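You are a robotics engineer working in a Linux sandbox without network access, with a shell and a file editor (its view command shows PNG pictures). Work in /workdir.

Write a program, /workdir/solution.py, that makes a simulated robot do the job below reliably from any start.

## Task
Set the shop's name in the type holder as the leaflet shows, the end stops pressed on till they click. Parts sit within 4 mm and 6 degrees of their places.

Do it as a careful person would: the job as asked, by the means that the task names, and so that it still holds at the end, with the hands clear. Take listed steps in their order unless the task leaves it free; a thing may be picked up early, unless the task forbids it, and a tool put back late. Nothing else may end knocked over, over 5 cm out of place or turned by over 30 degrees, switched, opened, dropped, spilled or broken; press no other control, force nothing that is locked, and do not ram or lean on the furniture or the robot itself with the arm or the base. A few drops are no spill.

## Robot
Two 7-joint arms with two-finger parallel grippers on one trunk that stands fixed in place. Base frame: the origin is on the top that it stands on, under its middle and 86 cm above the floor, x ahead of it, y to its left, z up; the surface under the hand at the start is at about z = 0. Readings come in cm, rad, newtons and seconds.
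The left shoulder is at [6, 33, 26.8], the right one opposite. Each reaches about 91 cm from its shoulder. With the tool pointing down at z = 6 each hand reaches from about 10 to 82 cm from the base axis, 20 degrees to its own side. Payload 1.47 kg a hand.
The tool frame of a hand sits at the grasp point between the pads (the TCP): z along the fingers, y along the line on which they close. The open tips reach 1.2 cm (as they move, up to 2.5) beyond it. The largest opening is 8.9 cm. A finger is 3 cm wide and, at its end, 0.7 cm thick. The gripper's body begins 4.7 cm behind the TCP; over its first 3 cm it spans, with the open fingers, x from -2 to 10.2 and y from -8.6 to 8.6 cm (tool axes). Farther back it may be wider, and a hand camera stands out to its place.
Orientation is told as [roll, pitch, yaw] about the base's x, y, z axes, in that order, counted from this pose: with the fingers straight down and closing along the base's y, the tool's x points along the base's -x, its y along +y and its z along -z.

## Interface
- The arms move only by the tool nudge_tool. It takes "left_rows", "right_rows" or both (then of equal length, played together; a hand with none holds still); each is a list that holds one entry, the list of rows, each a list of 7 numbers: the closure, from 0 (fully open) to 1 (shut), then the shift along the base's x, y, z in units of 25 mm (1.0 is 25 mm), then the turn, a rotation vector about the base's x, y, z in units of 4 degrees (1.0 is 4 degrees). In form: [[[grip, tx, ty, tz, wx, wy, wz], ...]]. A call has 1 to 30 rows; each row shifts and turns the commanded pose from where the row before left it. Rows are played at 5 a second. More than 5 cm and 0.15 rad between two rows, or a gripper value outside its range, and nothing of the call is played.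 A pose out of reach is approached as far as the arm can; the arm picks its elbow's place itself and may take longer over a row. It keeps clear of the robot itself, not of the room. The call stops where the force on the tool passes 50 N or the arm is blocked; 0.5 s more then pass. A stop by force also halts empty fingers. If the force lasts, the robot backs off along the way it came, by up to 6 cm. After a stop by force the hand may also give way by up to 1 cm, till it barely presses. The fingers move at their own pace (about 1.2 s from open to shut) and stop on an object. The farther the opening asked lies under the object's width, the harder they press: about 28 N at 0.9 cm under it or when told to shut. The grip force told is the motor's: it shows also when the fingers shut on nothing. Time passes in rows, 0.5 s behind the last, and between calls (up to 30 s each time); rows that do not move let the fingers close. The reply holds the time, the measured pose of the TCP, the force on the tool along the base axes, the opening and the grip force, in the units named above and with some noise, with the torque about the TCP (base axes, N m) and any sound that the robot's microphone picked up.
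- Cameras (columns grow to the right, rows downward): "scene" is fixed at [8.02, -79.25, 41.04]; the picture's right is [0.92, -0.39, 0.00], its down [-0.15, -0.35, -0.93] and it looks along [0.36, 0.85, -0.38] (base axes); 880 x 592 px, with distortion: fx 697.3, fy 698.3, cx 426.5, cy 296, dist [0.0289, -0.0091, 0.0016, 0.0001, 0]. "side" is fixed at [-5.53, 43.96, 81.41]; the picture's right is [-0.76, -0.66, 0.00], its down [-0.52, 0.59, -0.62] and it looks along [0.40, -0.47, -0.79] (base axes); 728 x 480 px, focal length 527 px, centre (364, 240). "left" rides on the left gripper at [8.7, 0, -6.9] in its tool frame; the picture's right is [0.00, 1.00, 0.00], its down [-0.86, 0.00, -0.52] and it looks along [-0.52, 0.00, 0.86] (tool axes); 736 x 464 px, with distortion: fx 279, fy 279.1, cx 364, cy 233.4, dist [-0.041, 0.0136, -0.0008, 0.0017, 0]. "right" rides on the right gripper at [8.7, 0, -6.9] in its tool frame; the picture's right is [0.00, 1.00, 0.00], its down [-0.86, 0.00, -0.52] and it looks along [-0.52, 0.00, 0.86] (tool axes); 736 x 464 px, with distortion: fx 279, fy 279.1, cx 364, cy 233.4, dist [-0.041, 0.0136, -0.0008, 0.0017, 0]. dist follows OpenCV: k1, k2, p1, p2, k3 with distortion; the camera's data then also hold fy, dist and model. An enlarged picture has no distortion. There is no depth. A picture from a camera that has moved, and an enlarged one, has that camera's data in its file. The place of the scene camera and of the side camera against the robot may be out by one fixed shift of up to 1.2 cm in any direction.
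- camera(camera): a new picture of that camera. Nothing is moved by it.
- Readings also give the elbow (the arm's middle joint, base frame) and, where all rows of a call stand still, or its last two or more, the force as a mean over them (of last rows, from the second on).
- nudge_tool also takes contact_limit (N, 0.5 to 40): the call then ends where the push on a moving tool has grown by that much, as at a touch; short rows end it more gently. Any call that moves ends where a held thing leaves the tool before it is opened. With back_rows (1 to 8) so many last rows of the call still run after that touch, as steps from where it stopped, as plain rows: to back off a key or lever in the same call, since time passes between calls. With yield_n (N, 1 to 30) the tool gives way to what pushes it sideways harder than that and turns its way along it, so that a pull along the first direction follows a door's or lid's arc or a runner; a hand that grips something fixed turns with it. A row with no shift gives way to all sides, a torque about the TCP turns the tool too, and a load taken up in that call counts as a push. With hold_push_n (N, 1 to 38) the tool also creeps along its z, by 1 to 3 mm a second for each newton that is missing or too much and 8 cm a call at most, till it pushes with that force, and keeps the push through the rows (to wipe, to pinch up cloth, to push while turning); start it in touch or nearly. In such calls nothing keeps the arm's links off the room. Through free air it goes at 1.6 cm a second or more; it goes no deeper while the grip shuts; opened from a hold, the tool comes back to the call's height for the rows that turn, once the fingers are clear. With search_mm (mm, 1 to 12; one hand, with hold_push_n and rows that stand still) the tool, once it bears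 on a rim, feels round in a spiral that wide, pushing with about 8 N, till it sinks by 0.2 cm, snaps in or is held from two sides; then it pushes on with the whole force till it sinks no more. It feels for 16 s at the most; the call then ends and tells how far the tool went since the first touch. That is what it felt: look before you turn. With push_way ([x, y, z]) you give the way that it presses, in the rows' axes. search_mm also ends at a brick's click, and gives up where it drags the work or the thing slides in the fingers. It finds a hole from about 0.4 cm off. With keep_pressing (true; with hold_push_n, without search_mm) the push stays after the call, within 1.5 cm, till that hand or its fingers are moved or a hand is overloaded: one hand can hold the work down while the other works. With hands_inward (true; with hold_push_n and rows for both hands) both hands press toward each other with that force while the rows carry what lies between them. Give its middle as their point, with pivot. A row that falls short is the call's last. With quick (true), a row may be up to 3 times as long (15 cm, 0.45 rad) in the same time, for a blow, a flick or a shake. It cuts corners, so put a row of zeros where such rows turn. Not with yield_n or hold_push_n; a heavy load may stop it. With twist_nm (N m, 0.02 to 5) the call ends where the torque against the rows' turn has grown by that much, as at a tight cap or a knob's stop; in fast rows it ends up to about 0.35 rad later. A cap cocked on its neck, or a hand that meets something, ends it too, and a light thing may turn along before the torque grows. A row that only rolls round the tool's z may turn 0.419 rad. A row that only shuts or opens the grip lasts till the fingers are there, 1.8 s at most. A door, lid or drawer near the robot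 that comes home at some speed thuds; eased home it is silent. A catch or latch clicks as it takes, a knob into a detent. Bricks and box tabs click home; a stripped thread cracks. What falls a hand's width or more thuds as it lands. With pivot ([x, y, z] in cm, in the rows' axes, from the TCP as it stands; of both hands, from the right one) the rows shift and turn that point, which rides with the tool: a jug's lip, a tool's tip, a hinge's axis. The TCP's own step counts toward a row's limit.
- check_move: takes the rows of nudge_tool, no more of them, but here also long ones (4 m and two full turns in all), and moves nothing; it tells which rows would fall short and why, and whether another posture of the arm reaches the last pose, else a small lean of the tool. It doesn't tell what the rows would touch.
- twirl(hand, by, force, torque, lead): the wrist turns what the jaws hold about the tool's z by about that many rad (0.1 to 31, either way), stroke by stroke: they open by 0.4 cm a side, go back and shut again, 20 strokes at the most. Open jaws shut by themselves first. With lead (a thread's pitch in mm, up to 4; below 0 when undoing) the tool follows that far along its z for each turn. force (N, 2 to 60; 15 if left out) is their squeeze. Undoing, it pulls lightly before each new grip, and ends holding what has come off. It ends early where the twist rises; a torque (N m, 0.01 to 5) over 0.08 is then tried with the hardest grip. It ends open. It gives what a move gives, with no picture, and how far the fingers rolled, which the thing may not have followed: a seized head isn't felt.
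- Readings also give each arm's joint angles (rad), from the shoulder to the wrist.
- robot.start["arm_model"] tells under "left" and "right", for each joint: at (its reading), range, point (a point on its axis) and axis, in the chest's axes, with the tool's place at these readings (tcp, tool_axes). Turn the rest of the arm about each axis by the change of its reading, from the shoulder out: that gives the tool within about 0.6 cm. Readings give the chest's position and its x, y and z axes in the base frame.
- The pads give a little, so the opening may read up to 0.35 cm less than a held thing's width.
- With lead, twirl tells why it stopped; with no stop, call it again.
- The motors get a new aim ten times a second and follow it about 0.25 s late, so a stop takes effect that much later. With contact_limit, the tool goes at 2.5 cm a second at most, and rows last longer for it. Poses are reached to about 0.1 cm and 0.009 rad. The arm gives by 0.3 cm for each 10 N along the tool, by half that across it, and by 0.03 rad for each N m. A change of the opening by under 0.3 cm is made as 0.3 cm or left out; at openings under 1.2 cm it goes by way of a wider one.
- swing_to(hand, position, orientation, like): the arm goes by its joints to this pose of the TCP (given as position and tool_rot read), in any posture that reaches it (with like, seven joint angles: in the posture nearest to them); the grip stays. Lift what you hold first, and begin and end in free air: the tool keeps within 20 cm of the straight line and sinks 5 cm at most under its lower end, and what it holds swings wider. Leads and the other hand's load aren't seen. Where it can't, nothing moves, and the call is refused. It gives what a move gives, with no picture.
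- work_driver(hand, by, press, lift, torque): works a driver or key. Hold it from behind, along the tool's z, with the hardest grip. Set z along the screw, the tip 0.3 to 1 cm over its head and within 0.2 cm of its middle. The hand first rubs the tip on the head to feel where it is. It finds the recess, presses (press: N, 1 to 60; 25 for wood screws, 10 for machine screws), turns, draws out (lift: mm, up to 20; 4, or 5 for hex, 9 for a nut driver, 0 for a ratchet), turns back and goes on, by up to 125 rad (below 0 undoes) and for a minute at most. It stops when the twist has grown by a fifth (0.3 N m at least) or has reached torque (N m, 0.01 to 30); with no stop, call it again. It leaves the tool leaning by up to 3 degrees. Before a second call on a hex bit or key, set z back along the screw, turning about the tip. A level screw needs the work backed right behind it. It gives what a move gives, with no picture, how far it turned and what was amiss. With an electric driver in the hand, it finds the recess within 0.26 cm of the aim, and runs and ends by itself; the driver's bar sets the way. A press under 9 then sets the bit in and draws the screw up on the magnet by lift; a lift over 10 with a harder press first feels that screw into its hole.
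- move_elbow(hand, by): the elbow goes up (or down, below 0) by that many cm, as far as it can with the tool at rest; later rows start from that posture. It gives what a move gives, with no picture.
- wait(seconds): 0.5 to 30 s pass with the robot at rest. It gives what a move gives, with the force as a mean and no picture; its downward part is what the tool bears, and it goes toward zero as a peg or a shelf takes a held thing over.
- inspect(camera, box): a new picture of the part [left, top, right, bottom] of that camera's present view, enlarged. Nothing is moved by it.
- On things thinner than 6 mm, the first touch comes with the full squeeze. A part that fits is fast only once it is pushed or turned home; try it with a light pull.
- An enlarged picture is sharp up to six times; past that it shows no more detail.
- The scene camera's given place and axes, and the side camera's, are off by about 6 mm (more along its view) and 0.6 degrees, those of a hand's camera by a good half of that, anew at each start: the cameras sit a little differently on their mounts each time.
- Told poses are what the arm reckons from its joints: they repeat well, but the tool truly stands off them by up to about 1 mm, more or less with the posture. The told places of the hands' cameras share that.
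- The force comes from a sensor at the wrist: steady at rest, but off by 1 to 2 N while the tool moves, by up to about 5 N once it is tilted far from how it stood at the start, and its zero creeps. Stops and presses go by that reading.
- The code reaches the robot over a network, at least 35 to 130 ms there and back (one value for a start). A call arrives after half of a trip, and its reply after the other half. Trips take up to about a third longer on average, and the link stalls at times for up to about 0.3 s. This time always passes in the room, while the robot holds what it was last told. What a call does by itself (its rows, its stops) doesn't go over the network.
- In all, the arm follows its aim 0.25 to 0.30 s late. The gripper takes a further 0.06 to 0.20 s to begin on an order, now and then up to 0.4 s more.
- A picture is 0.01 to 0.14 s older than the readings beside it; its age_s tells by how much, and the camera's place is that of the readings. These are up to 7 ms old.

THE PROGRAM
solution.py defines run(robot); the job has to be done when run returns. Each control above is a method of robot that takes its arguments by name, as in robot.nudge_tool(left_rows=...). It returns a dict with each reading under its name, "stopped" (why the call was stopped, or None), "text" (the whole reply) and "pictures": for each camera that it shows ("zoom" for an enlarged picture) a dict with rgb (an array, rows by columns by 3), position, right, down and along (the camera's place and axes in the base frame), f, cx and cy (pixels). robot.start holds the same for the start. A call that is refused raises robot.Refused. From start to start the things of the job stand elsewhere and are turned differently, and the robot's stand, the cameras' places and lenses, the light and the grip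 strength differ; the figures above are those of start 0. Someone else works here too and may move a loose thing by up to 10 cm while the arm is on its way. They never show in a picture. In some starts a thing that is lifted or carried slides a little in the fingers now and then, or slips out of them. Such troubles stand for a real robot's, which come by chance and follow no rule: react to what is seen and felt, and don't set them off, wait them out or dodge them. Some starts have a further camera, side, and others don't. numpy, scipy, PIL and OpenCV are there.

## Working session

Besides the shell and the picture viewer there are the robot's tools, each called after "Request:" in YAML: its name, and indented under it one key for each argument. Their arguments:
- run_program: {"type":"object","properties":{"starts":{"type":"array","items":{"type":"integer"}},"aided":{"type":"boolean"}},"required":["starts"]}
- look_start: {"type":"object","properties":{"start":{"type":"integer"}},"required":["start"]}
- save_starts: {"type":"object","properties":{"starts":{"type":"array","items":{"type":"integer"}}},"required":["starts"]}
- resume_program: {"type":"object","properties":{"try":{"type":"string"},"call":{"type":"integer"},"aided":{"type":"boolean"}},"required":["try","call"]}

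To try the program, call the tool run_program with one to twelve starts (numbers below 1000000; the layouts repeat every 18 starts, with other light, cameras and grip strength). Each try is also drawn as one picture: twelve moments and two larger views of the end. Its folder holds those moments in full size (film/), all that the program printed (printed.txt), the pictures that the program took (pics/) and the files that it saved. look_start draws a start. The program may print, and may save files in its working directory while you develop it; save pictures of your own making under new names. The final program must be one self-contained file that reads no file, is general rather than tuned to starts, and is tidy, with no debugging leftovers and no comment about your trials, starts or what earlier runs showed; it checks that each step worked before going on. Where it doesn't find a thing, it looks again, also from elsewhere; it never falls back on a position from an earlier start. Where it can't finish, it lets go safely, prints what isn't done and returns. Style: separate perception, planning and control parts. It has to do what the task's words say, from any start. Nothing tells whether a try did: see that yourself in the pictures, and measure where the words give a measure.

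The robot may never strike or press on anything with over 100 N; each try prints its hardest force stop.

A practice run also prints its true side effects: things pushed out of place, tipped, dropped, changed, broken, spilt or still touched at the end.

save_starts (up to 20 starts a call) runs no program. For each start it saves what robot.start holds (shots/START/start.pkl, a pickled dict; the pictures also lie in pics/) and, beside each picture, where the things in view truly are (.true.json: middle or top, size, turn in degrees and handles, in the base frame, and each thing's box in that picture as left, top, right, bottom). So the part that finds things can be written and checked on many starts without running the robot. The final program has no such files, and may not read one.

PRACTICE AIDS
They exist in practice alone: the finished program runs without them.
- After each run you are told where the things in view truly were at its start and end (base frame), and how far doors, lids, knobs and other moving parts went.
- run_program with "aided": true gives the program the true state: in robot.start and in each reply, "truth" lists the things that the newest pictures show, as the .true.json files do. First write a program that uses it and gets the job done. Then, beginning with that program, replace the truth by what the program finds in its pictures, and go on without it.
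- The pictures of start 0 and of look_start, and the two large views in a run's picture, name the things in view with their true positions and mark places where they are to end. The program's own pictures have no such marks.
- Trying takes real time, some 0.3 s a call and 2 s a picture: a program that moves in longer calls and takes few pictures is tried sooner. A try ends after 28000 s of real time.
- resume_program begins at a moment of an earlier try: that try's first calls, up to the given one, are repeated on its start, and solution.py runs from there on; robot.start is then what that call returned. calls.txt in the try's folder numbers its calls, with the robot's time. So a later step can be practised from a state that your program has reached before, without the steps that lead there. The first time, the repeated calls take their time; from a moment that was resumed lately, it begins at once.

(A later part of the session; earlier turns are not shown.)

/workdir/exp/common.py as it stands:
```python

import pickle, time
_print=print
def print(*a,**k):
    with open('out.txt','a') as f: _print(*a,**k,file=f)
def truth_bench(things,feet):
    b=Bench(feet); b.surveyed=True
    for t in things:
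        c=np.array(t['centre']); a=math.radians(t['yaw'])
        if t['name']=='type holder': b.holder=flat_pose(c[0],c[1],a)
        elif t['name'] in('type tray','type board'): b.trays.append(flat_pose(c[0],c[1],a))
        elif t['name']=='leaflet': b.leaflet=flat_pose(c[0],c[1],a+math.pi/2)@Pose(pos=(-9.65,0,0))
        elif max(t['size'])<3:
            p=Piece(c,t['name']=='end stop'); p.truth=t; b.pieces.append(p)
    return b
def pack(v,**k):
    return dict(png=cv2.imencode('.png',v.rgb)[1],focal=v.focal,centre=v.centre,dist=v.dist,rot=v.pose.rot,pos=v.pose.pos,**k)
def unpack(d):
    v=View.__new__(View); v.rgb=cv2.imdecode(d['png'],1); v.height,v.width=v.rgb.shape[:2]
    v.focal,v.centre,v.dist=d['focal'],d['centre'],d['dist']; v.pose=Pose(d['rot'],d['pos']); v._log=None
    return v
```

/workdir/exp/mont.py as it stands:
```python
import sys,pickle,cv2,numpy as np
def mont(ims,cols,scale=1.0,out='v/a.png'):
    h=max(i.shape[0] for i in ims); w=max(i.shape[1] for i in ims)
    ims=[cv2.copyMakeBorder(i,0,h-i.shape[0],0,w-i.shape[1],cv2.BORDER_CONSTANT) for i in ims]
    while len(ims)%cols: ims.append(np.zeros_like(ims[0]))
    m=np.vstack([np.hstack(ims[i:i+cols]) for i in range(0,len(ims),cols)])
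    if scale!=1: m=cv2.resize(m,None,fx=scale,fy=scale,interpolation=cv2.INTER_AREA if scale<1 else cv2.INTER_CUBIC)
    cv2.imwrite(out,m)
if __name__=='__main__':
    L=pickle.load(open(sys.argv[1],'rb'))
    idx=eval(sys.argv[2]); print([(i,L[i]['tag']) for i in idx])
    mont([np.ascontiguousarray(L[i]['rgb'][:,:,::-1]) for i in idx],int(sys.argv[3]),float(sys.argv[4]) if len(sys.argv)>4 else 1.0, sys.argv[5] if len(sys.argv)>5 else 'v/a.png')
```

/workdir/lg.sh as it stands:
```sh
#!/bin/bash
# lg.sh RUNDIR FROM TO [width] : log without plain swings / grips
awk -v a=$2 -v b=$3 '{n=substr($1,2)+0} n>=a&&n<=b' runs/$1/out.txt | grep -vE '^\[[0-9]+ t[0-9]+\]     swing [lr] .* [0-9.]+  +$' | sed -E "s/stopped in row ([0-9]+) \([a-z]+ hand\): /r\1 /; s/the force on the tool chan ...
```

```bash
cd /workdir && cat src/c_view.py src/d_colour.py src/e_holder.py exp/base.py
```

```text
# --------------------------------------------------------------------------
# Perception: pictures, edges and colours
# --------------------------------------------------------------------------

class View:
    """A picture with its camera, whose axes are right, down and along."""

    def __init__(self, picture, mount_error=None, wood=None, fingers=None, links=None):
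        self.wood, self.fingers, self.links = wood, fingers, links
        self.rgb = np.ascontiguousarray(picture["rgb"])
        self.height, self.width = self.rgb.shape[:2]
        self.focal = np.array([picture["f"], picture.get("fy", picture["f"])], float)
        self.centre = np.array([picture["cx"], picture["cy"]], float) - 0.5
        self.dist = np.array(picture.get("dist", np.zeros(5)), float)
        axes = np.column_stack([picture[k] for k in ("right", "down", "along")])
        self.pose = Pose(Rotation.from_matrix(axes).as_matrix(), picture["position"])
        if mount_error is not None:
            self.pose = self.pose @ mount_error
        self._log = None

    @property
    def log(self):
        """Lightly smoothed log colour: edges in it count alike in light and shade."""
        if self._log is None:
            self._log = np.log(cv2.GaussianBlur(self.rgb.astype(np.float32), (0, 0), 0.8) + 12.0)
        return self._log

    def pixels(self, local):
        """Pixels of points given in the camera's own frame."""
        xy = local[..., :2] / np.maximum(local[..., 2:], 1e-3)
        if self.dist.any():
            k1, k2, p1, p2, k3 = self.dist
            x, y = xy[..., 0], xy[..., 1]
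            r2 = np.minimum(x * x + y * y, 4.0)
            gain = 1 + r2 * (k1 + r2 * (k2 + r2 * k3))
            xy = np.stack([x * gain + 2 * p1 * x * y + p2 * (r2 + 2 * x * x),
                           y * gain + p1 * (r2 + 2 * y * y) + 2 * p2 * x * y], -1)
        return xy * self.focal + self.centre

    def project(self, points):
        return self.pixels(self.pose.into(points))

    def rays(self, pixels):
        xy = (np.asarray(pixels, float).reshape(-1, 2) - self.centre) / self.focal
        if self.dist.any():
            xy = cv2.undistortPoints(xy[:, None], np.eye(3), self.dist)[:, 0]
        rays = np.c_[xy, np.ones(len(xy))] @ self.pose.rot.T
        return rays / np.linalg.norm(rays, axis=1, keepdims=True)

    def on_level(self, pixels, height):
        """Where the rays through these pixels meet a level plane."""
        rays = self.rays(pixels)
        reach = (height - self.pose.pos[2]) / np.minimum(rays[:, 2], -1e-3)
        return self.pose.pos + rays * reach[:, None]

    def scale(self, point):
        """Pixels to a centimetre at this point."""
        return self.focal[0] / max(self.pose.into(point)[2], 1.0)

    def inside(self, pixels, margin=0):
        u, v = pixels[..., 0], pixels[..., 1]
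        return (u >= margin) & (u <= self.width - 1 - margin) & (v >= margin) & (v <= self.height - 1 - margin)

    def shows(self, points, margin=2):
        """Whether these points are in the picture and not behind a part of the robot."""
        local, eye = self.pose.into(points), self.pose.pos
        ahead = local[..., 2] > np.maximum(0.55 * np.linalg.norm(local[..., :2], axis=-1), 1.0)
        shown = ahead & self.inside(self.pixels(local), margin)
        shown[shown] = ~(self.fingers.hide(eye, points[shown]) | balls_hide(self.links, eye, points[shown]))
        return shown

    def sample(self, image, pixels):
        """Values of an image of this view at a two-dimensional array of pixels."""
        grid = np.ascontiguousarray(pixels, np.float32)
        return cv2.remap(image, grid, None, cv2.INTER_LINEAR, borderMode=cv2.BORDER_REPLICATE)


def edge_points(segments, spacing):
    """Points along segments [(a, b), ...], with their directions and segment numbers."""
    points, ways, owners = [], [], []
    for k, (a, b) in enumerate(np.asarray(segments, float)):
        count = max(2, int(np.linalg.norm(b - a) / spacing))
        points.append(a + (b - a) * ((np.arange(count) + 0.5) / count)[:, None])
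        ways.append(np.tile(unit(b - a), (count, 1)))
        owners.append(np.full(count, k))
    return np.vstack(points), np.vstack(ways), np.concatenate(owners)


def edge_slopes(view, pixels, normals, reach):
    """Colour slope across edges: one row for each pixel, at offsets -reach to reach."""
    offsets = np.arange(-reach - 1, reach + 2)
    across = pixels[:, None] + offsets[None, :, None] * normals[:, None]
    along = normals[:, None, ::-1] * (1.5, -1.5)
    profile = sum(view.sample(view.log, across + k * along) for k in (-1, 0, 1)) / 3
    return (profile[:, 2:] - profile[:, :-2]) / 2


def peak_offsets(strength, pull=0.0):
    """Offset and height of each row's best peak; pull favours the row's middle."""
    reach = strength.shape[1] // 2
    offsets = np.arange(-reach, reach + 1)
    left, mid, right = strength[:, :-2], strength[:, 1:-1], strength[:, 2:]
    peaks = np.where((mid >= left) & (mid >= right), mid, 0.0)
    best = np.argmax(peaks * np.exp(-pull * (offsets[1:-1] / reach) ** 2), axis=1)
    rows = np.arange(len(best))
    a, b, c = left[rows, best], mid[rows, best], right[rows, best]
    fine = np.clip(0.5 * (c - a) / np.maximum(2 * b - a - c, 1e-6), -0.5, 0.5)
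    return offsets[1:-1][best] + fine, peaks[rows, best]


def image_normals(pixels, pixels_ahead):
    way = pixels_ahead - pixels
    way /= np.maximum(np.linalg.norm(way, axis=1, keepdims=True), 1e-9)
    return way[:, ::-1] * (1.0, -1.0)


def gauss_newton(residual, x, prior, spread, soft, rounds=3):
    """Robust least squares; x is held near prior with the given spread."""
    x = np.array(x, float)
    stiffness = np.diag(1.0 / np.asarray(spread, float) ** 2)
    for _ in range(rounds):
        r = residual(x)
        jac = np.column_stack([(residual(x + step) - r) / 1e-4 for step in np.eye(len(x)) * 1e-4])
        weight = 1.0 / (1.0 + (r / soft) ** 2) / soft ** 2
        x -= np.linalg.solve(jac.T @ (jac * weight[:, None]) + stiffness,
                             jac.T @ (weight * r) + stiffness @ (x - prior))
    return x


def fit_edges(views, outline, x, spread, reaches, strength, floor, tolerance=2.0):
    """Moves the parameters x till a model's edges lie on those of the pictures.

    outline(x, k) gives the edge points for view k in its camera's frame, their directions and
    whether each is in sight. strength(slopes, k) rates a colour slope as an edge. Returns x and
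    the share of points that ended within tolerance (pixels) of an edge.
    """
    prior, share = np.array(x, float), 0.0
    for reach in reaches:
        found, in_sight = [], 0
        for k, view in enumerate(views):
            points, ways, seen = outline(x, k)
            pixels = view.pixels(points)
            normals = image_normals(pixels, view.pixels(points + 0.01 * ways))
            offsets, height = peak_offsets(strength(edge_slopes(view, pixels, normals, reach), k), 0.7)
            seen = seen & view.inside(pixels, 3) & (points[:, 2] > 1.0)
            good = seen & (height > floor)
            in_sight += seen.sum()
            found.append((good, normals[good], (pixels + offsets[:, None] * normals)[good]))

        def residual(trial):
            return np.concatenate([np.sum((views[k].pixels(outline(trial, k)[0][good]) - at) * normals, 1)
                                   for k, (good, normals, at) in enumerate(found)])

        if sum(len(f[1]) for f in found) < 8:
            return np.array(x, float), 0.0
        x = gauss_newton(residual, x, prior, spread, max(0.8, reach / 4))
        share = np.sum(np.abs(residual(x)) < tolerance) / in_sight
    return x, share


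def fit_mount_error(views, openings):
    """How a hand's camera sits off its told place, from pictures of the empty fingers."""
    models = []
    for opening in openings:
        tip, half = finger_tip(opening), opening / 2
        segments = np.array([((1.556, half + 0.685, tip - 0.5), (1.556, half + 0.685, tip - 1.4)),
                             ((1.456, half + 0.55, tip - 0.11), (1.456, half + 0.3, tip - 0.11)),
                             ((1.1, half, tip - 0.1), (-1.1, half, tip - 0.1)),
                             ((-1.5, half, tip - 0.6), (-1.5, half, tip - 2.8))])
        segments[0] = segments[0, ::-1]
        mirrored = segments[:, ::-1] * (1, -1, 1)
        models.append(edge_points(np.vstack([segments, mirrored]), 0.08)[:2])

    def outline(x, k):
        camera = CAMERA_MOUNT @ Pose().nudged(x)
        points, ways = models[k]
        return camera.into(points), ways @ camera.rot, np.ones(len(points), bool)

    x, share = fit_edges(views, outline, np.zeros(6), [0.3] * 3 + [0.007] * 3, (75, 50, 25, 12, 6, 4, 4),
                         lambda slopes, k: -slopes.mean(2), 0.06)
    return Pose().nudged(x), share


def log_colours(view, blur):
    log = np.log(cv2.GaussianBlur(view.rgb.astype(np.float32), (0, 0), blur) + 3.0)
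    return log[..., 0] - log[..., 1], log[..., 1] - log[..., 2], log[..., 1]


def wood_tint(view):
    """The bench top's colour in this camera, as log red over green and log green over blue."""
    red, yellow, light = (channel[:view.height // 2] for channel in log_colours(view, 1.0))
    wooden = (red > 0.06) & (yellow > 0.12) & (red + light < 5.52)
    wooden &= light >= np.median(light[wooden])
    return np.array([np.median(red[wooden]), np.median(yellow[wooden])])


class Colours:
    """A view's materials, told by how much redder, yellower and lighter than the bench top they are."""

    def __init__(self, view, blur):
        red, yellow, light = log_colours(view, blur)
        red, yellow = red - view.wood[0], yellow - view.wood[1]
        wooden = (np.abs(red + 0.03) < 0.15) & (np.abs(yellow) < 0.14)
        light = light - np.percentile(light[wooden] if wooden.mean() > 0.01 else light, 75)
        self.light, self.yellow = light, yellow
        self.pale = (red + yellow < -0.27 * view.wood.sum()) & (red < -0.02)
        self.wood = wooden & (light > -1.0) & ~self.pale
        self.felt = (red < -0.22) & (yellow > -0.25) & (yellow < 0.05) & (light > -1.9) & (light < -0.25)
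        self.brass = (yellow > 0.16) & (yellow > 0.3 + 1.1 * red)
        bluish = (yellow < -0.21 + 0.3 * red) & (red > -0.22) & (light < -0.7)
        self.black = ((light < -1.62) | bluish) & ~self.felt & ~self.brass
        self.grey = (red > -0.27) & (red < -0.06) & (yellow < -0.14 * view.wood[1] / 0.32) & ~self.felt & (light > -1.3)


# --------------------------------------------------------------------------
# Perception: the bench's layout
# --------------------------------------------------------------------------

class Plan:
    """Views laid over one another on a level plane, seen from above; rows run along x, columns along y."""

    CELL = 0.2

    def __init__(self, views, x_range, y_range, blockers=None):
        self.views, self.origin = views, np.array([x_range[0], y_range[0]], float)
        self.xy = np.stack(np.meshgrid(np.arange(*x_range, self.CELL), np.arange(*y_range, self.CELL), indexing="ij"), -1)
        self.colours = [Colours(view, 0.9) for view in views]
        coarse = np.dstack([self.xy[::5, ::5], np.full(self.xy[::5, ::5].shape[:2], 1.3)])
        self.weights = []
        for view in views:
            shown = view.shows(coarse, 6)
            if blockers is not None:
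                shown &= ~blockers.hide(view.pose.pos, coarse)
            sight = view.pose.pos - coarse
            steep = sight[..., 2] / np.linalg.norm(sight, axis=2)
            weight = cv2.erode(shown.astype(np.float32), np.ones((3, 3))) * np.clip(2.5 * steep - 1.2, 0, 1)
            self.weights.append(np.kron(weight, np.ones((5, 5)))[:self.xy.shape[0], :self.xy.shape[1]])
        self.seen = sum(self.weights)

    def share(self, material, height, doubt=0.05):
        """For each cell, the share of the views that show this material there."""
        points = np.dstack([self.xy, np.full(self.xy.shape[:2], height)])
        total = sum(weight * view.sample(getattr(colours, material).astype(np.float32), view.project(points))
                    for view, colours, weight in zip(self.views, self.colours, self.weights))
        return (total / (self.seen + doubt)).astype(np.float32)

    def disc(self, radius):
        size = 2 * int(round(radius / self.CELL)) + 1
        return cv2.getStructuringElement(cv2.MORPH_ELLIPSE, (size, size))

    def rectangles(self, mask, size):
        """Poses of the patches that are rectangles of about this size, the best fit first."""
        found = []
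        for contour in cv2.findContours(mask, cv2.RETR_EXTERNAL, cv2.CHAIN_APPROX_NONE)[0]:
            corners = cv2.boxPoints(cv2.minAreaRect(contour))[:, ::-1] * self.CELL + self.origin
            sides = sorted((corners[1] - corners[0], corners[2] - corners[1]), key=np.linalg.norm, reverse=True)
            misfit = np.abs(np.linalg.norm(sides, axis=1) - size).max()
            if misfit < 2.5:
                found.append((misfit, flat_pose(*corners.mean(0), math.atan2(sides[0][1], sides[0][0]))))
        return [pose for _, pose in sorted(found, key=lambda item: item[0])]


def find_leaflet(views):
    """The middle of the leaflet's front edge: a long straight border with wood before it and paper behind."""
    plan = Plan(views, (28, 80), (-62, 62))
    paper, wood = plan.share("pale", 0.0), plan.share("wood", 0.0)
    middle = np.array(paper.shape[::-1]) / 2
    depth, length = int(2.0 / plan.CELL), int(2 * LEAFLET_HALF_WIDTH / plan.CELL)
    best = (0.25, None)
    for degrees in np.arange(-30.0, 30.5, 1.5):
        warp = cv2.getRotationMatrix2D(tuple(middle), degrees, 1.0)
        behind, before = (cv2.warpAffine(image, warp, paper.shape[::-1]) for image in (paper - wood, wood - paper))
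        behind = np.minimum(*(cv2.blur(behind, (1, k * depth), anchor=(0, 0)) for k in (1, 5)))
        before = cv2.blur(before, (1, depth), anchor=(0, depth - 1))
        score = cv2.blur(np.minimum(behind, before), (length, 1), borderType=cv2.BORDER_CONSTANT)
        _, value, _, at = cv2.minMaxLoc(score)
        if value > best[0]:
            column, row = cv2.invertAffineTransform(warp) @ (*at, 1.0)
            best = (value, flat_pose(*(plan.origin + np.array([row, column]) * plan.CELL), -math.radians(degrees)))
    return best[1]


def find_trays(plan):
    felt = (plan.share("felt", TRAY_FLOOR) > 0.45).astype(np.uint8)
    felt = cv2.morphologyEx(cv2.morphologyEx(felt, cv2.MORPH_OPEN, plan.disc(0.4)), cv2.MORPH_CLOSE, plan.disc(0.6))
    return plan.rectangles(felt, 2 * TRAY_HALF - 1.2)


def find_holder(plan):
    """The holder's rough pose; which way round it lies is left open."""
    steel = (plan.share("grey", HOLDER_FLOOR) > 0.5).astype(np.uint8)
    steel = cv2.morphologyEx(cv2.morphologyEx(steel, cv2.MORPH_CLOSE, plan.disc(0.6)), cv2.MORPH_OPEN, plan.disc(1.0))
    return next(iter(plan.rectangles(steel, 2 * HOLDER_HALF)), None)


def find_spots(plan, heights=(1.0, 1.6, 2.2)):
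    """Places that may hold a piece, as (place, whether it is black, strength), the surest first."""
    disc = plan.disc(0.8).astype(np.float32)
    layers = [(height, material == "black", cv2.filter2D(plan.share(material, height, 0.3), -1, disc / disc.sum()))
              for height in heights for material in ("brass", "black")]
    scores = np.array([layer / (0.42 if dark else 0.2) for _, dark, layer in layers])
    best, spots = scores.max(0), []
    while best.max() > 1.0 and len(spots) < 30:
        row, column = np.unravel_index(best.argmax(), best.shape)
        height, dark, _ = layers[scores[:, row, column].argmax()]
        near = np.linalg.norm(plan.xy - plan.xy[row, column], axis=2)
        weight = np.maximum(best - 0.5 * best[row, column], 0) * (near < 1.5)
        middle = np.tensordot(weight, plan.xy, 2) / weight.sum()
        spots.append((np.r_[middle, height], dark, best[row, column]))
        best[np.linalg.norm(plan.xy - middle, axis=2) < 2.3] = 0
    return spots


def find_bare_spots(plan):
    """Places (x, y) with plain bench top all round."""
    disc = plan.disc(4.5).astype(np.float32)
    wood = cv2.filter2D(plan.share("wood", 0.0), -1, disc / disc.sum(), borderType=cv2.BORDER_CONSTANT)
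    return plan.xy[::10, ::10][wood[::10, ::10] > 0.8]


def rectangle(half, z):
    """The four sides of a level rectangle, counter-clockwise from above."""
    a, b = half
    corners = np.array([(-a, -b, z), (a, -b, z), (a, b, z), (-a, b, z)])
    return np.stack([corners, np.roll(corners, -1, 0)], 1)


def fit_holder(views, guess, slack, blockers=None):
    """The holder's pose from the outline of its steel top against the wood, and how well it fits."""
    points, ways, _ = edge_points(rectangle(HOLDER_HALF, HOLDER_FLOOR - 0.05), 0.12)
    placed = guess.out(points)
    seen = [view.shows(placed) & (blockers is None or ~blockers.hide(view.pose.pos, placed)) for view in views]

    def outline(x, k):
        pose = views[k].pose.inv() @ flat_pose(*x)
        return pose.out(points), ways @ pose.rot.T, seen[k]

    scale = max(view.scale(guess.pos) for view in views)
    reaches = [int(max(4, slack * scale * k)) for k in (1.0, 0.6, 0.3, 0.1)] + [4]
    x, share = fit_edges(views, outline, [*guess.pos[:2], heading(guess), 0.0], [slack, slack, slack / 6, 0.03],
                         reaches, lambda slopes, k: slopes[..., 2] - slopes[..., 0], 0.02)
    return flat_pose(*x), share


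def label_darkness(view, holder, side):
    """How much darker the middle of one long side is than its ends; None if the view doesn't show it."""
    x, z = np.meshgrid(np.linspace(-10.5, 10.5, 85), np.linspace(0.6, 1.7, 6))
    points = holder.out(np.dstack([x, np.full(x.shape, side * HOLDER_HALF[1]), z]))
    shown, middle, ends = view.shows(points), np.abs(x) < 5.0, np.abs(x) > 7.5
    if side * unit(holder.into(view.pose.pos))[1] < 0.3 or min(shown[middle].mean(), shown[ends].mean()) < 0.3:
        return None
    light = view.sample(view.log[..., 0], view.project(points))
    return np.percentile(light[shown & ends], 30) - np.percentile(light[shown & middle], 30)
import pickle,sys,glob,time,json
for f in sorted(glob.glob('/workdir/src/[a-y]_*.py')): exec(compile(open(f).read(),f,'exec'))
sys.path.insert(0,'/workdir/exp')
from mont import mont
np.set_printoptions(precision=3,suppress=True,linewidth=170)
def toolpose(st,h): return Pose(Rotation.from_euler('xyz',st[h+'_tool_rot']).as_matrix()@TOOL_DOWN,st[h+'_position'])
def drawsegs(im,v,S,col=(0,0,255)):
    for a,b in S:
        p=v.project(np.array([a,b])); cv2.line(im,tuple((p[0]*16).astype(int)),tuple((p[1]*16).astype(int)),col,1,cv2.LINE_AA,4)
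def bgr(v): return np.ascontiguousarray(v.rgb[:,:,::-1])
_src=open('/workdir/exp/common.py').read().replace("def print(*a,**k):","def _p2(*a,**k):")
exec(_src)
def data(s):
    return pickle.load(open(sorted(glob.glob(f'/workdir/runs/*_start{s}/data.pkl'))[-1],'rb'))
def views_of(s):
    D=data(s); st=pickle.load(open(f'/workdir/shots/{s}/start.pkl','rb'))
    W={h:wood_tint(View(st['pictures'][h])) for h in HANDS}
    for d in D['log']:
        d['v']=unpack(d); d['v'].wood=W[d['hand']]; del d['png']; dress(d['v'])
    D['start']=st; D['s']=s; D['W']=W
    return D
def maskim(v):
    c=Colours(v,1.2); im=bgr(v).copy(); o=im.copy()
    o[c.felt]=(0,160,0); o[c.grey]=(255,200,0); o[c.black]=(255,0,255); o[c.brass]=(0,0,255)
    return cv2.addWeighted(im,.5,o,.5,0)

def dress(v,opening=8.89,err=None):
    tool=v.pose@CAMERA_MOUNT.inv()
    c,h=hand_boxes(opening); v.fingers=Boxes([(tool@Pose(pos=a),b+.15) for a,b in zip(c[2:],h[2:])])
    v.links=np.vstack([spheres(MAST_CAPSULES)]+[spheres([((6,y,2),(6,y,30),5.5)]) for y in(33,-33)])
    return v
def truth_of(D):
    th=list(D['truth'])
    for d in D['log']:
        if d['tag'].startswith('over') and d.get('truth'): th+=d['truth']
    for f in glob.glob('/workdir/shots/%d/pics/*.true.json'%D['s']): th+=json.load(open(f))['things']
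    return list({(t['name'],tuple(t['centre'])):t for t in th}.values())
def drawbox(im,v,pose,half,col=(0,0,255)):
    S=[(pose.out(a*half),pose.out(b*half)) for a in CORNERS for b in CORNERS if np.abs(a-b).sum()==2 and tuple(a)<tuple(b)]
    drawsegs(im,v,S,col); return im
def piece_sets(s):
    D=views_of(s); T=truth_bench(truth_of(D),[]); out=[]
    for k in sorted({d['k'] for d in D['log'] if d['tag']=='piece'}):
        ds=[d for d in D['log'] if d['tag']=='piece' and d['k']==k]; t=ds[0]['truth']
        me=min(T.pieces,key=lambda p:np.linalg.norm(p.pose.pos-t['centre']))
        for p in T.pieces: p.name=STOP
        out.append((t,[d['v'] for d in ds],Boxes(T.boxes(me)[1:])))
    return out
```

```bash
cd /workdir && ls runs; grep -nE "MOVE|Trying|SURVEYED|READ" runs/013_start1/out.txt | cut -c1-200 | head -90
```

```text
002_start1
003_start0
004_start17
005_start16
005_start8
006_start17
007_start17
008_start17
009_start17
010_start0
010_start2
011_start1
011_start10
011_start11
011_start3
011_start4
011_start5
011_start6
011_start7
011_start8
011_start9
012_start0
012_start1
013_start0
013_start1
32:[43 t75] READ True diamond True [ 29.42 -38.86   1.05] yaw 177.4 tilt 0.0 | truth diamond type err [ 0.02  0.04 -0.05] yaw -2.0 tilt 0
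37:[49 t86] READ True N True [ 32.83 -28.89   2.05] yaw -90.2 tilt 0.0 | truth letter n type err [ 0.03  0.01 -0.05] yaw -90.0 tilt 0
46:[59 t102] READ True R True [ 21.57 -22.06   0.85] yaw -18.6 tilt 90.0 | truth letter r type err [-0.03  0.04 -0.05] yaw 130.0 tilt 90
52:[67 t116] READ True end stop True [ 33.27 -18.84   2.3 ] yaw -83.9 tilt 0.0 | truth end stop err [-0.03  0.06  0.3 ] yaw -84.0 tilt 0
57:[73 t128] READ True L True [ 22.68 -18.72   1.05] yaw -100.4 tilt 0.0 | truth letter l type err [-0.02  0.08 -0.05] yaw -100.0 tilt 0
62:[79 t140] READ True A True [ 32.71 -11.97   1.03] yaw 45.3 tilt 90.0 | truth letter a type err [-0.04  0.02  0.03] yaw -120.0 tilt 90
69:[88 t156] READ True end stop True [35.89 19.54  2.  ] yaw -100.9 tilt 0.0 | truth end stop err [-0.01  0.04  0.  ] yaw -101.0 tilt 0
74:[94 t168] READ True V True [24.06 25.23  1.57] yaw 72.3 tilt 30.9 | truth letter v type err [0.01 0.05 0.16] yaw 72.0 tilt 31
79:[100 t179] READ True O True [27.92 30.01  2.05] yaw 101.5 tilt 0.0 | truth letter o type err [ 0.02  0.01 -0.05] yaw -78.0 tilt 0
84:[106 t191] READ True T True [33.41 31.18  2.05] yaw -78.2 tilt 0.0 | truth letter t type err [ 0.01  0.08 -0.05] yaw -78.0 tilt 0
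96:[119 t213] READ True R False [21.8  34.09  0.85] yaw 178.0 tilt 90.0 | truth letter r type err [-0.    0.1  -0.05] yaw 49.0 tilt 90
101:[125 t224] READ True E True [27.76 35.35  2.05] yaw -120.1 tilt 0.0 | truth letter e type err [-0.04  0.05 -0.05] yaw -120.0 tilt 0
106:[131 t235] READ True diamond True [37.39 40.01  1.06] yaw -66.2 tilt 90.0 | truth diamond type err [-0.02  0.05 -0.04] yaw 114.0 tilt 90
107:[131 t235] SURVEYED ['A', 'R', 'R', 'diamond', 'V', 'N', 'O', 'E', 'T', 'end stop', 'end stop', 'L', 'diamond'] 2 985
108:[131 t235] MOVE end stop right [ 33.27 -18.84   2.3 ] up [ 0. -0.  1.] -> slot [38.24  0.36  3.44] ax1 op3.3 cost 0.4 tilt 0/0 cpu 14
138:[156 t289] MOVE end stop left [35.89 19.54  2.  ] up [-0.  0.  1.] -> slot [22.31 -5.28  3.44] ax1 op3.3 cost 0.4 tilt 0/0 cpu 16
167:[180 t347] MOVE diamond right [ 29.42 -38.86   1.05] up [-0.  0.  1.] -> stage [ 42.   -44.     1.05] ax0 op2.5 cost 0.2 tilt 0/0 cpu 24
176:[190 t372] READ False diamond True [ 29.42 -38.86   1.05] yaw 177.4 tilt 0.0 | truth diamond type err [-5.28  3.14 -0.05] yaw 6.0 tilt 0
177:[190 t372] Trying again: the diamond isn't where it was seen.
178:[190 t372] MOVE diamond left [37.39 40.01  1.06] up [-0. -1.  0.] -> stage [44.   40.    1.32] ax0 op2.5 cost 1.6 tilt 15/58 cpu 24
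198:[211 t416] READ True diamond True [43.92 40.08  1.05] yaw -120.2 tilt 0.0 | truth diamond type err [ 0.02 -0.02 -0.05] yaw 60.0 tilt 0
199:[211 t416] MOVE diamond left [43.92 40.08  1.05] up [-0. -0.  1.] -> slot [36.7  -0.18  3.49] ax1 op3.3 cost 1.9 tilt 0/0 cpu 27
221:[228 t449] MOVE O left [27.92 30.01  2.05] up [ 0. -0.  1.] -> slot [35.2  -0.71  3.49] ax1 op3.3 cost 0.8 tilt 0/0 cpu 30
229:[235 t464] Trying again: the O slipped out.
247:[261 t505] READ True L True [ 22.69 -18.76   1.05] yaw -100.3 tilt 0.0 | truth letter l type err [-0.01  0.04 -0.05] yaw -100.0 tilt 0
253:[268 t523] READ True O True [27.95 29.82  2.05] yaw 101.8 tilt 0.0 | truth letter o type err [ 0.05  0.12 -0.05] yaw -78.0 tilt 0
259:[275 t534] READ True diamond True [ 34.71 -42.04   1.05] yaw -174.4 tilt 0.0 | truth diamond type err [ 0.01 -0.04 -0.05] yaw 6.0 tilt 0
260:[275 t534] SURVEYED ['A', 'R', 'R', 'V', 'N', 'E', 'T', 'L', 'O', 'diamond'] 2 1022
261:[275 t534] MOVE O left [27.95 29.82  2.05] up [-0.  0.  1.] -> slot [35.2  -0.71  3.49] ax1 op3.3 cost 0.8 tilt 0/0 cpu 36
284:[293 t574] MOVE R left [21.8  34.09  0.85] up [1. 0. 0.] -> stage [30.   48.    0.85] ax1 op3.3 cost 1.1 tilt 0/0 cpu 38
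287:[294 t578] Trying again: no way was found to the R.
288:[294 t578] MOVE R right [ 21.57 -22.06   0.85] up [ 1.  0. -0.] -> stage [ 44.   -14.     1.25] ax1 op2.8 cost 4.4 tilt 68/5 cpu 38
295:[299 t591] Trying again: no way was found to the R.
296:[299 t591] MOVE R left [21.8  34.09  0.85] up [1. 0. 0.] -> stage [30.   48.    0.85] ax1 op3.3 cost 1.9 tilt 22/22 cpu 42
320:[324 t638] READ True R True [29.95 48.04  0.85] yaw 179.7 tilt 90.0 | truth letter r type err [-0.05  0.04 -0.05] yaw -179.0 tilt 90
321:[324 t638] MOVE R left [29.95 48.04  0.85] up [ 1. -0.  0.] -> stage [30.   48.    1.25] ax1 op3.3 cost 2.2 tilt 8/65 cpu 44
340:[344 t677] READ True R True [29.97 47.91  1.05] yaw -60.3 tilt 0.0 | truth letter r type err [ 0.07  0.01 -0.05] yaw -60.0 tilt 0
341:[344 t677] MOVE R left [29.97 47.91  1.05] up [ 0. -0.  1.] -> slot [33.48 -1.32  3.49] ax1 op3.3 cost 1.1 tilt 0/0 cpu 46
349:[351 t691] Trying again: the R slipped out.
352:[353 t694] MOVE R right [ 21.57 -22.06   0.85] up [ 1.  0. -0.] -> stage [ 28.   -50.     1.25] ax1 op3.3 cost 4.8 tilt 8/65 cpu 47
363:[362 t714] Trying again: no way was found for the R.
384:[378 t745] READ True R True [ 43.21 -35.79   0.85] yaw 7.1 tilt 90.0 | truth letter r type err [ 0.02 -0.08 -0.05] yaw 175.0 tilt 90
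385:[378 t745] MOVE R right [ 43.21 -35.79   0.85] up [ 1. -0. -0.] -> stage [ 46.   -36.     1.25] ax1 op3.3 cost 2.2 tilt 7/65 cpu 50
394:[385 t760] Trying again: no way was found for the R.
406:[398 t788] READ True R True [ 41.93 -47.85   0.85] yaw 146.7 tilt 90.0 | truth letter r type err [-0.07  0.06 -0.05] yaw 175.0 tilt 90
407:[398 t788] MOVE R right [ 41.93 -47.85   0.85] up [ 1. -0.  0.] -> stage [ 42.   -48.     1.25] ax1 op3.3 cost 2.2 tilt 8/65 cpu 51
428:[420 t834] READ True R True [ 42.18 -47.76   1.05] yaw 58.6 tilt 0.0 | truth letter r type err [-0.02 -0.06 -0.05] yaw 59.0 tilt 0
429:[420 t834] MOVE R right [ 42.18 -47.76   1.05] up [-0. -0.  1.] -> slot [33.48 -1.32  3.49] ax1 op3.3 cost 1.1 tilt 0/0 cpu 53
439:[428 t855] Trying again: no way was found for the R.
452:[442 t887] READ True R True [23.98  8.    1.05] yaw 49.8 tilt 0.0 | truth letter r type err [ 0.08  0.1  -0.05] yaw 49.0 tilt 0
453:[442 t887] MOVE R left [23.98  8.    1.05] up [ 0. -0.  1.] -> slot [33.48 -1.32  3.49] ax1 op3.3 cost 1.1 tilt 0/0 cpu 55
492:[485 t968] READ True R True [29.92 47.86  1.05] yaw -59.4 tilt 0.0 | truth letter r type err [-0.08  0.06 -0.05] yaw -59.0 tilt 0
493:[485 t968] SURVEYED ['A', 'V', 'N', 'E', 'T', 'L', 'diamond', 'R'] 2 978
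494:[485 t968] MOVE R left [29.92 47.86  1.05] up [-0. -0.  1.] -> slot [31.87 -1.89  3.49] ax1 op3.3 cost 1.1 tilt 0/0 cpu 58
524:[508 t1018] READ True A False [32.52 -1.69  3.19] yaw -34.7 tilt 98.8 | truth letter r type err [ 0.72  0.24 -0.23] yaw 20.0 tilt 0
525:[508 t1018] Trying again: the A doesn't sit in its place.
547:[536 t1071] READ False A False [32.52 -1.69  3.19] yaw -34.7 tilt 98.8 | truth letter r type err [ 0.72  0.24 -0.23] yaw 20.0 tilt 0
548:[536 t1071] SURVEYED ['A', 'V', 'N', 'E', 'T', 'L', 'diamond'] 2 995
549:[536 t1071] Trying again: no R was found.
566:[561 t1117] READ True diamond True [ 34.71 -42.04   1.05] yaw -174.5 tilt 0.0 | truth diamond type err [ 0.01 -0.04 -0.05] yaw 6.0 tilt 0
571:[567 t1129] READ True L True [ 22.67 -18.73   1.05] yaw -100.4 tilt 0.0 | truth letter l type err [-0.03  0.07 -0.05] yaw -100.0 tilt 0
575:[572 t1138] READ False None False [ 7.1  59.82  1.1 ] yaw 0.0 tilt 0.0 | truth letter e type err [-20.7   24.52  -1.  ] yaw -120.0 tilt 0
578:[576 t1145] READ False None False [ 5.54 61.67  1.1 ] yaw 0.0 tilt 0.0 | truth letter e type err [-22.26  26.37  -1.  ] yaw -120.0 tilt 0
579:[576 t1145] SURVEYED ['A', 'V', 'N', 'E', 'T', 'L', 'diamond'] 2 1028
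580:[576 t1145] Trying again: no R was found.
591:[593 t1172] SURVEYED ['A', 'V', 'N', 'E', 'T', 'L', 'diamond'] 2 978
592:[593 t1172] Trying again: no R was found.
604:[611 t1207] SURVEYED ['A', 'V', 'N', 'E', 'T', 'L', 'diamond'] 2 997
605:[611 t1207] Trying again: no R was found.
621:[635 t1253] READ True diamond True [ 34.7  -42.03   1.05] yaw -174.6 tilt 0.0 | truth diamond type err [-0.   -0.03 -0.05] yaw 6.0 tilt 0
626:[641 t1265] READ True L True [ 22.69 -18.72   1.05] yaw -100.3 tilt 0.0 | truth letter l type err [-0.01  0.08 -0.05] yaw -100.0 tilt 0
630:[646 t1275] READ False None False [ 7.14 59.95  1.1 ] yaw 0.0 tilt 0.0 | truth letter e type err [-20.66  24.65  -1.  ] yaw -120.0 tilt 0
631:[646 t1275] SURVEYED ['A', 'V', 'N', 'E', 'T', 'L', 'diamond'] 2 1028
632:[646 t1275] Trying again: no R was found.
643:[663 t1303] SURVEYED ['A', 'V', 'N', 'E', 'T', 'L', 'diamond'] 2 979
644:[663 t1303] Trying again: no R was found.
656:[681 t1337] SURVEYED ['A', 'V', 'N', 'E', 'T', 'L', 'diamond'] 2 991
657:[681 t1337] Trying again: no R was found.
673:[705 t1384] READ True diamond True [ 34.7  -42.03   1.05] yaw 5.4 tilt 0.0 | truth diamond type err [-0.   -0.03 -0.05] yaw 6.0 tilt 0
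678:[711 t1396] READ True L True [ 22.68 -18.75   1.05] yaw -100.4 tilt 0.0 | truth letter l type err [-0.02  0.05 -0.05] yaw -100.0 tilt 0
682:[716 t1405] READ False None False [ 7.08 60.07  1.1 ] yaw 0.0 tilt 0.0 | truth letter e type err [-20.72  24.77  -1.  ] yaw -120.0 tilt 0
683:[716 t1405] SURVEYED ['A', 'V', 'N', 'E', 'T', 'L', 'diamond'] 2 1028
684:[716 t1405] Trying again: no R was found.
695:[733 t1433] SURVEYED ['A', 'V', 'N', 'E', 'T', 'L', 'diamond'] 2 980
696:[733 t1433] Trying again: no R was found.
708:[751 t1467] SURVEYED ['A', 'V', 'N', 'E', 'T', 'L', 'diamond'] 2 994
709:[751 t1467] Trying again: no R was found.
725:[775 t1514] READ True diamond True [ 34.71 -42.03   1.05] yaw 5.5 tilt 0.0 | truth diamond type err [ 0.01 -0.03 -0.05] yaw 6.0 tilt 0
730:[781 t1526] READ True L True [ 22.67 -18.72   1.05] yaw -100.4 tilt 0.0 | truth letter l type err [-0.03  0.08 -0.05] yaw -100.0 tilt 0
734:[786 t1536] READ False None False [ 7.13 59.81  1.1 ] yaw 0.0 tilt 0.0 | truth letter e type err [-20.67  24.51  -1.  ] yaw -120.0 tilt 0
```

```bash
cd /workdir && ./lg.sh 013_start1 209 236 190; echo ...; ./lg.sh 013_start1 344 353 190; echo ...; ./lg.sh 013_start1 485 509 190
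```

```text
[211] reading 3 diamond share 0.99 margin 6.1 True [43.92 40.08 1.23] yaw -120.2 tilt 0.6 | diamond e [ 0.02 -0.02 0.13] yaw 60.0 tilt 0
[211] READ True diamond True [43.92 40.08 1.05] yaw -120.2 tilt 0.0 | diamond e [ 0.02 -0.02 -0.05] yaw 60.0 tilt 0
[211] MOVE diamond left [43.92 40.08 1.05] up [-0. -0. 1.] -> slot [36.7 -0.18 3.49] ax1 op3.3 cost 1.9 tilt 0/0 cpu 27
[213] nudge l [43.39 39.14 8.91] F [0.1 0.3 0.2] op 3.28 0.0 
[214] refit diamond True share 0.99 moved [ 0.04 -0.03 0. ] [0.24 0.56 0.03] [43.87 40.06 1.05] yaw -120.1 tilt 0.6 | diamond e [-0.03 -0.04 -0.05] yaw 60.0 tilt 0
[215] nudge l {cl: 6} [43.33 39.13 6.43] F [0.2 0.2 0.3] op 3.28 0.0 
[216] nudge l {cl: 4} [43.32 39.16 3.34] F [0.2 0.2 0.3] op 3.28 0.0 
[217] nudge l [43.31 39.16 3.34] F [0.1 0.2 0.5] op 2.08 28.4 
[218] nudge l [43.27 39.11 8.88] F [ 0. 0.2 -0.3] op 2.08 28.1 
[220] refit diamond True share 0.99 moved [-0.1 -0.04 0.11] [-0.02 -0.79 0.09] [36.85 -0.01 9.18] yaw -160.5 tilt 0.7 | diamond e [0.05 0.09 0.08] yaw 19.0 tilt 1
[221] holder here True [-0.03 -0.05 0.28] 0.02
[221] drop 0.2
[222] nudge l {cl: 6} [35.37 -0.64 8.15] F [ 0.1 0. -0.3] op 2.08 27.5 
[222] piece in holder [6.56 0.04 2.49]
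[223] nudge l {cl: 3} [35.35 -0.65 5.6 ] F [ 0. 0.2 -0.1] op 2.08 27.8 
[223] piece in holder [ 6.55 0.05 -0.05]
[224] nudge l [35.34 -0.64 5.74] F [ 0. 0.3 -0.2] op 2.08 27.6 
[225] nudge l {cl: 3} [35.71 -0.49 5.83] F [-0.6 -0.3 -0.1] op 2.08 28.2 r9 TOUCH
[225] piece in holder [6.95 0.08 0.18]
[226] nudge l [35.71 -0.49 5.83] F [-0.1 0.2 0.1] op 2.68 0.1 
[227] nudge l [35.66 -0.44 11.35] F [0.1 0.1 0.3] op 2.68 0.0 
[228] refit diamond True share 0.96 moved [ 0.19 -0.03 -0.15] [-1.44 -1.39 0.66] [36.53 -0.15 3.06] yaw -159.8 tilt 2.0 | diamond e [-0.16 0.04 -0.24] yaw 21.0 tilt 0
[228] MOVE O left [27.92 30.01 2.05] up [ 0. -0. 1.] -> slot [35.2 -0.71 3.49] ax1 op3.3 cost 0.8 tilt 0/0 cpu 30
[230] nudge l [28.11 29.16 10.01] F [-0.1 0.3 0.3] op 3.28 0.1 
[231] refit O True share 1.00 moved [-0.04 -0.01 0. ] [-0.43 0.16 0.2 ] [27.93 29.97 2.05] yaw 101.7 tilt 0.5 | o e [ 0.03 -0.03 -0.05] yaw -78.0 tilt 0
[232] nudge l {cl: 6} [28.05 29.13 7.51] F [0. 0.4 0.3] op 3.28 0.1 
[233] nudge l {cl: 4} [28.08 29.14 4.51] F [0.1 0.4 0.4] op 3.28 0.0 
[234] nudge l [28.08 29.14 4.51] F [0.1 0.3 0.5] op 2.08 27.8 
[235] nudge l [27.96 29.13 8.82] F [-0.2 0.3 0.1] op 0.0 16.6 r6 the held thing left the tool
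[235] Trying again: the O slipped out.
[236] nudge l [28. 29.12 10.51] F [0.1 0.3 0.3] op 0.0 22.0 
...
[344] reading 3 R share 0.91 margin 7.3 True [29.97 47.91 1.18] yaw -60.3 tilt 1.6 | r e [0.07 0.02 0.08] yaw -60.0 tilt 0
[344] READ True R True [29.97 47.91 1.05] yaw -60.3 tilt 0.0 | r e [ 0.07 0.01 -0.05] yaw -60.0 tilt 0
[344] MOVE R left [29.97 47.91 1.05] up [ 0. -0. 1.] -> slot [33.48 -1.32 3.49] ax1 op3.3 cost 1.1 tilt 0/0 cpu 46
[346] nudge l [29.54 48.71 8.96] F [-0.3 0. 0.1] op 3.35 0.1 
[347] refit R True share 0.98 moved [ 0.05 -0.06 -0. ] [-0.2 0.49 0.81] [29.94 47.84 1.05] yaw -59.5 tilt 0.5 | r e [ 0.04 -0.06 -0.05] yaw -60.0 tilt 0
[348] nudge l {cl: 6} [29.48 48.57 6.51] F [-0.1 0.1 0. ] op 3.35 0.2 
[349] nudge l {cl: 4} [29.56 48.65 3.45] F [-0.2 0. 0.1] op 3.35 0.1 
[350] nudge l [29.56 48.65 3.46] F [-0.1 0. 0.1] op 2.08 27.8 
[351] nudge l [29.54 48.59 7.64] F [-0.2 0. -0.3] op 0.0 19.4 r6 the held thing left the tool
[351] Trying again: the R slipped out.
[352] nudge l [29.47 48.59 10.41] F [ 0. 0.2 -0.3] op 0.0 19.7 
[353] nudge l [29.49 48.59 10.4 ] F [-0.1 0.1 -0.3] op 3.0 0.2 
[353] MOVE R right [ 21.57 -22.06 0.85] up [ 1. 0. -0.] -> stage [ 28. -50. 1.25] ax1 op3.3 cost 4.8 tilt 8/65 cpu 47
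...
[485] reading 3 R share 0.98 margin 7.6 True [29.92 47.86 1.25] yaw -59.4 tilt 0.4 | r e [-0.08 0.06 0.15] yaw -59.0 tilt 0
[485] READ True R True [29.92 47.86 1.05] yaw -59.4 tilt 0.0 | r e [-0.08 0.06 -0.05] yaw -59.0 tilt 0
[485] SURVEYED ['A', 'V', 'N', 'E', 'T', 'L', 'diamond', 'R'] 2 978
[485] MOVE R left [29.92 47.86 1.05] up [-0. -0. 1.] -> slot [31.87 -1.89 3.49] ax1 op3.3 cost 1.1 tilt 0/0 cpu 58
[487] nudge l [29.53 48.61 8.96] F [-0.2 0. 0. ] op 3.31 0.0 
[488] refit R True share 0.96 moved [ 0.07 0.02 -0. ] [-0.11 0.19 0.96] [29.98 47.81 1.05] yaw -58.5 tilt 0.2 | r e [-0.02 0.01 -0.05] yaw -59.0 tilt 0
[489] nudge l {cl: 6} [29.53 48.62 6.49] F [-0.2 -0.1 0.2] op 3.31 0.0 
[490] nudge l {cl: 4} [29.53 48.57 3.49] F [-0.2 0. 0.1] op 3.31 0.1 
[491] nudge l [29.53 48.58 3.48] F [-0.3 0. 0.2] op 2.08 27.5 
[492] nudge l [29.48 48.55 9.07] F [-0.2 0. -0.7] op 2.08 28.1 
[494] refit R True share 0.95 moved [0.01 0.05 0.05] [-0.05 0.11 -0.03] [31.81 -1.91 9.05] yaw 19.4 tilt 0.1 | r e [0.01 0.09 0.05] yaw 19.0 tilt 0
[495] holder here True [-0. -0.04 0.35] 0.00
[495] drop 0.0
[496] nudge l {cl: 6} [30.67 -2.29 8.34] F [-0.2 0. -0.5] op 2.08 28.2 
[496] piece in holder [1.33 0.06 2.46]
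[497] nudge l {cl: 3} [30.8 -2.24 5.68] F [-0.2 -0.2 0.3] op 2.08 27.4 r23 TOUCH
[497] piece in holder [ 1.47 0.06 -0.2 ]
[498] nudge l [30.79 -2.24 5.77] F [-0.2 -0.3 -0.6] op 2.08 27.5 
[499] nudge l {cl: 3} [31.09 -2.13 5.8 ] F [-1.1 -0.8 -0.3] op 2.08 27.8 r8 TOUCH
[499] piece in holder [ 1.78 0.07 -0.08]
[500] nudge l [31.09 -2.13 5.79] F [-0.3 -0.1 -0.1] op 2.72 0.0 
[501] nudge l [31.12 -2.06 11.35] F [-0.1 -0.2 -0.2] op 2.72 0.1 
[502] refit R True share 0.77 moved [ 0.13 0. -0.3 ] [ 0.33 12.74 0.21] [31.98 -1.8 2.84] yaw 19.8 tilt 12.7 | r e [ 0.1 0.1 -0.46] yaw 20.0 tilt 0
[508] reading 2 A share 0.72 margin 0.0 False [32.52 -1.69 3.19] yaw -34.7 tilt 98.8 | r e [ 0.72 0.24 -0.23] yaw 20.0 tilt 0
[508] reading 2 A share 0.72 margin 0.0 False [32.52 -1.69 3.19] yaw -34.7 tilt 98.8 | r e [ 0.72 0.24 -0.23] yaw 20.0 tilt 0
[508] reading 2 A share 0.72 margin 0.0 False [32.52 -1.69 3.19] yaw -34.7 tilt 98.8 | r e [ 0.72 0.24 -0.23] yaw 20.0 tilt 0
[508] reading 2 A share 0.72 margin 0.0 False [32.52 -1.69 3.19] yaw -34.7 tilt 98.8 | r e [ 0.72 0.24 -0.23] yaw 20.0 tilt 0
[508] READ True A False [32.52 -1.69 3.19] yaw -34.7 tilt 98.8 | r e [ 0.72 0.24 -0.23] yaw 20.0 tilt 0
[508] Trying again: the A doesn't sit in its place.
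[508] SURVEY
[509] nudge l [32.98 52.03 24.01] F [-0.3 -0.1 0. ] op 8.84 0.0 
```

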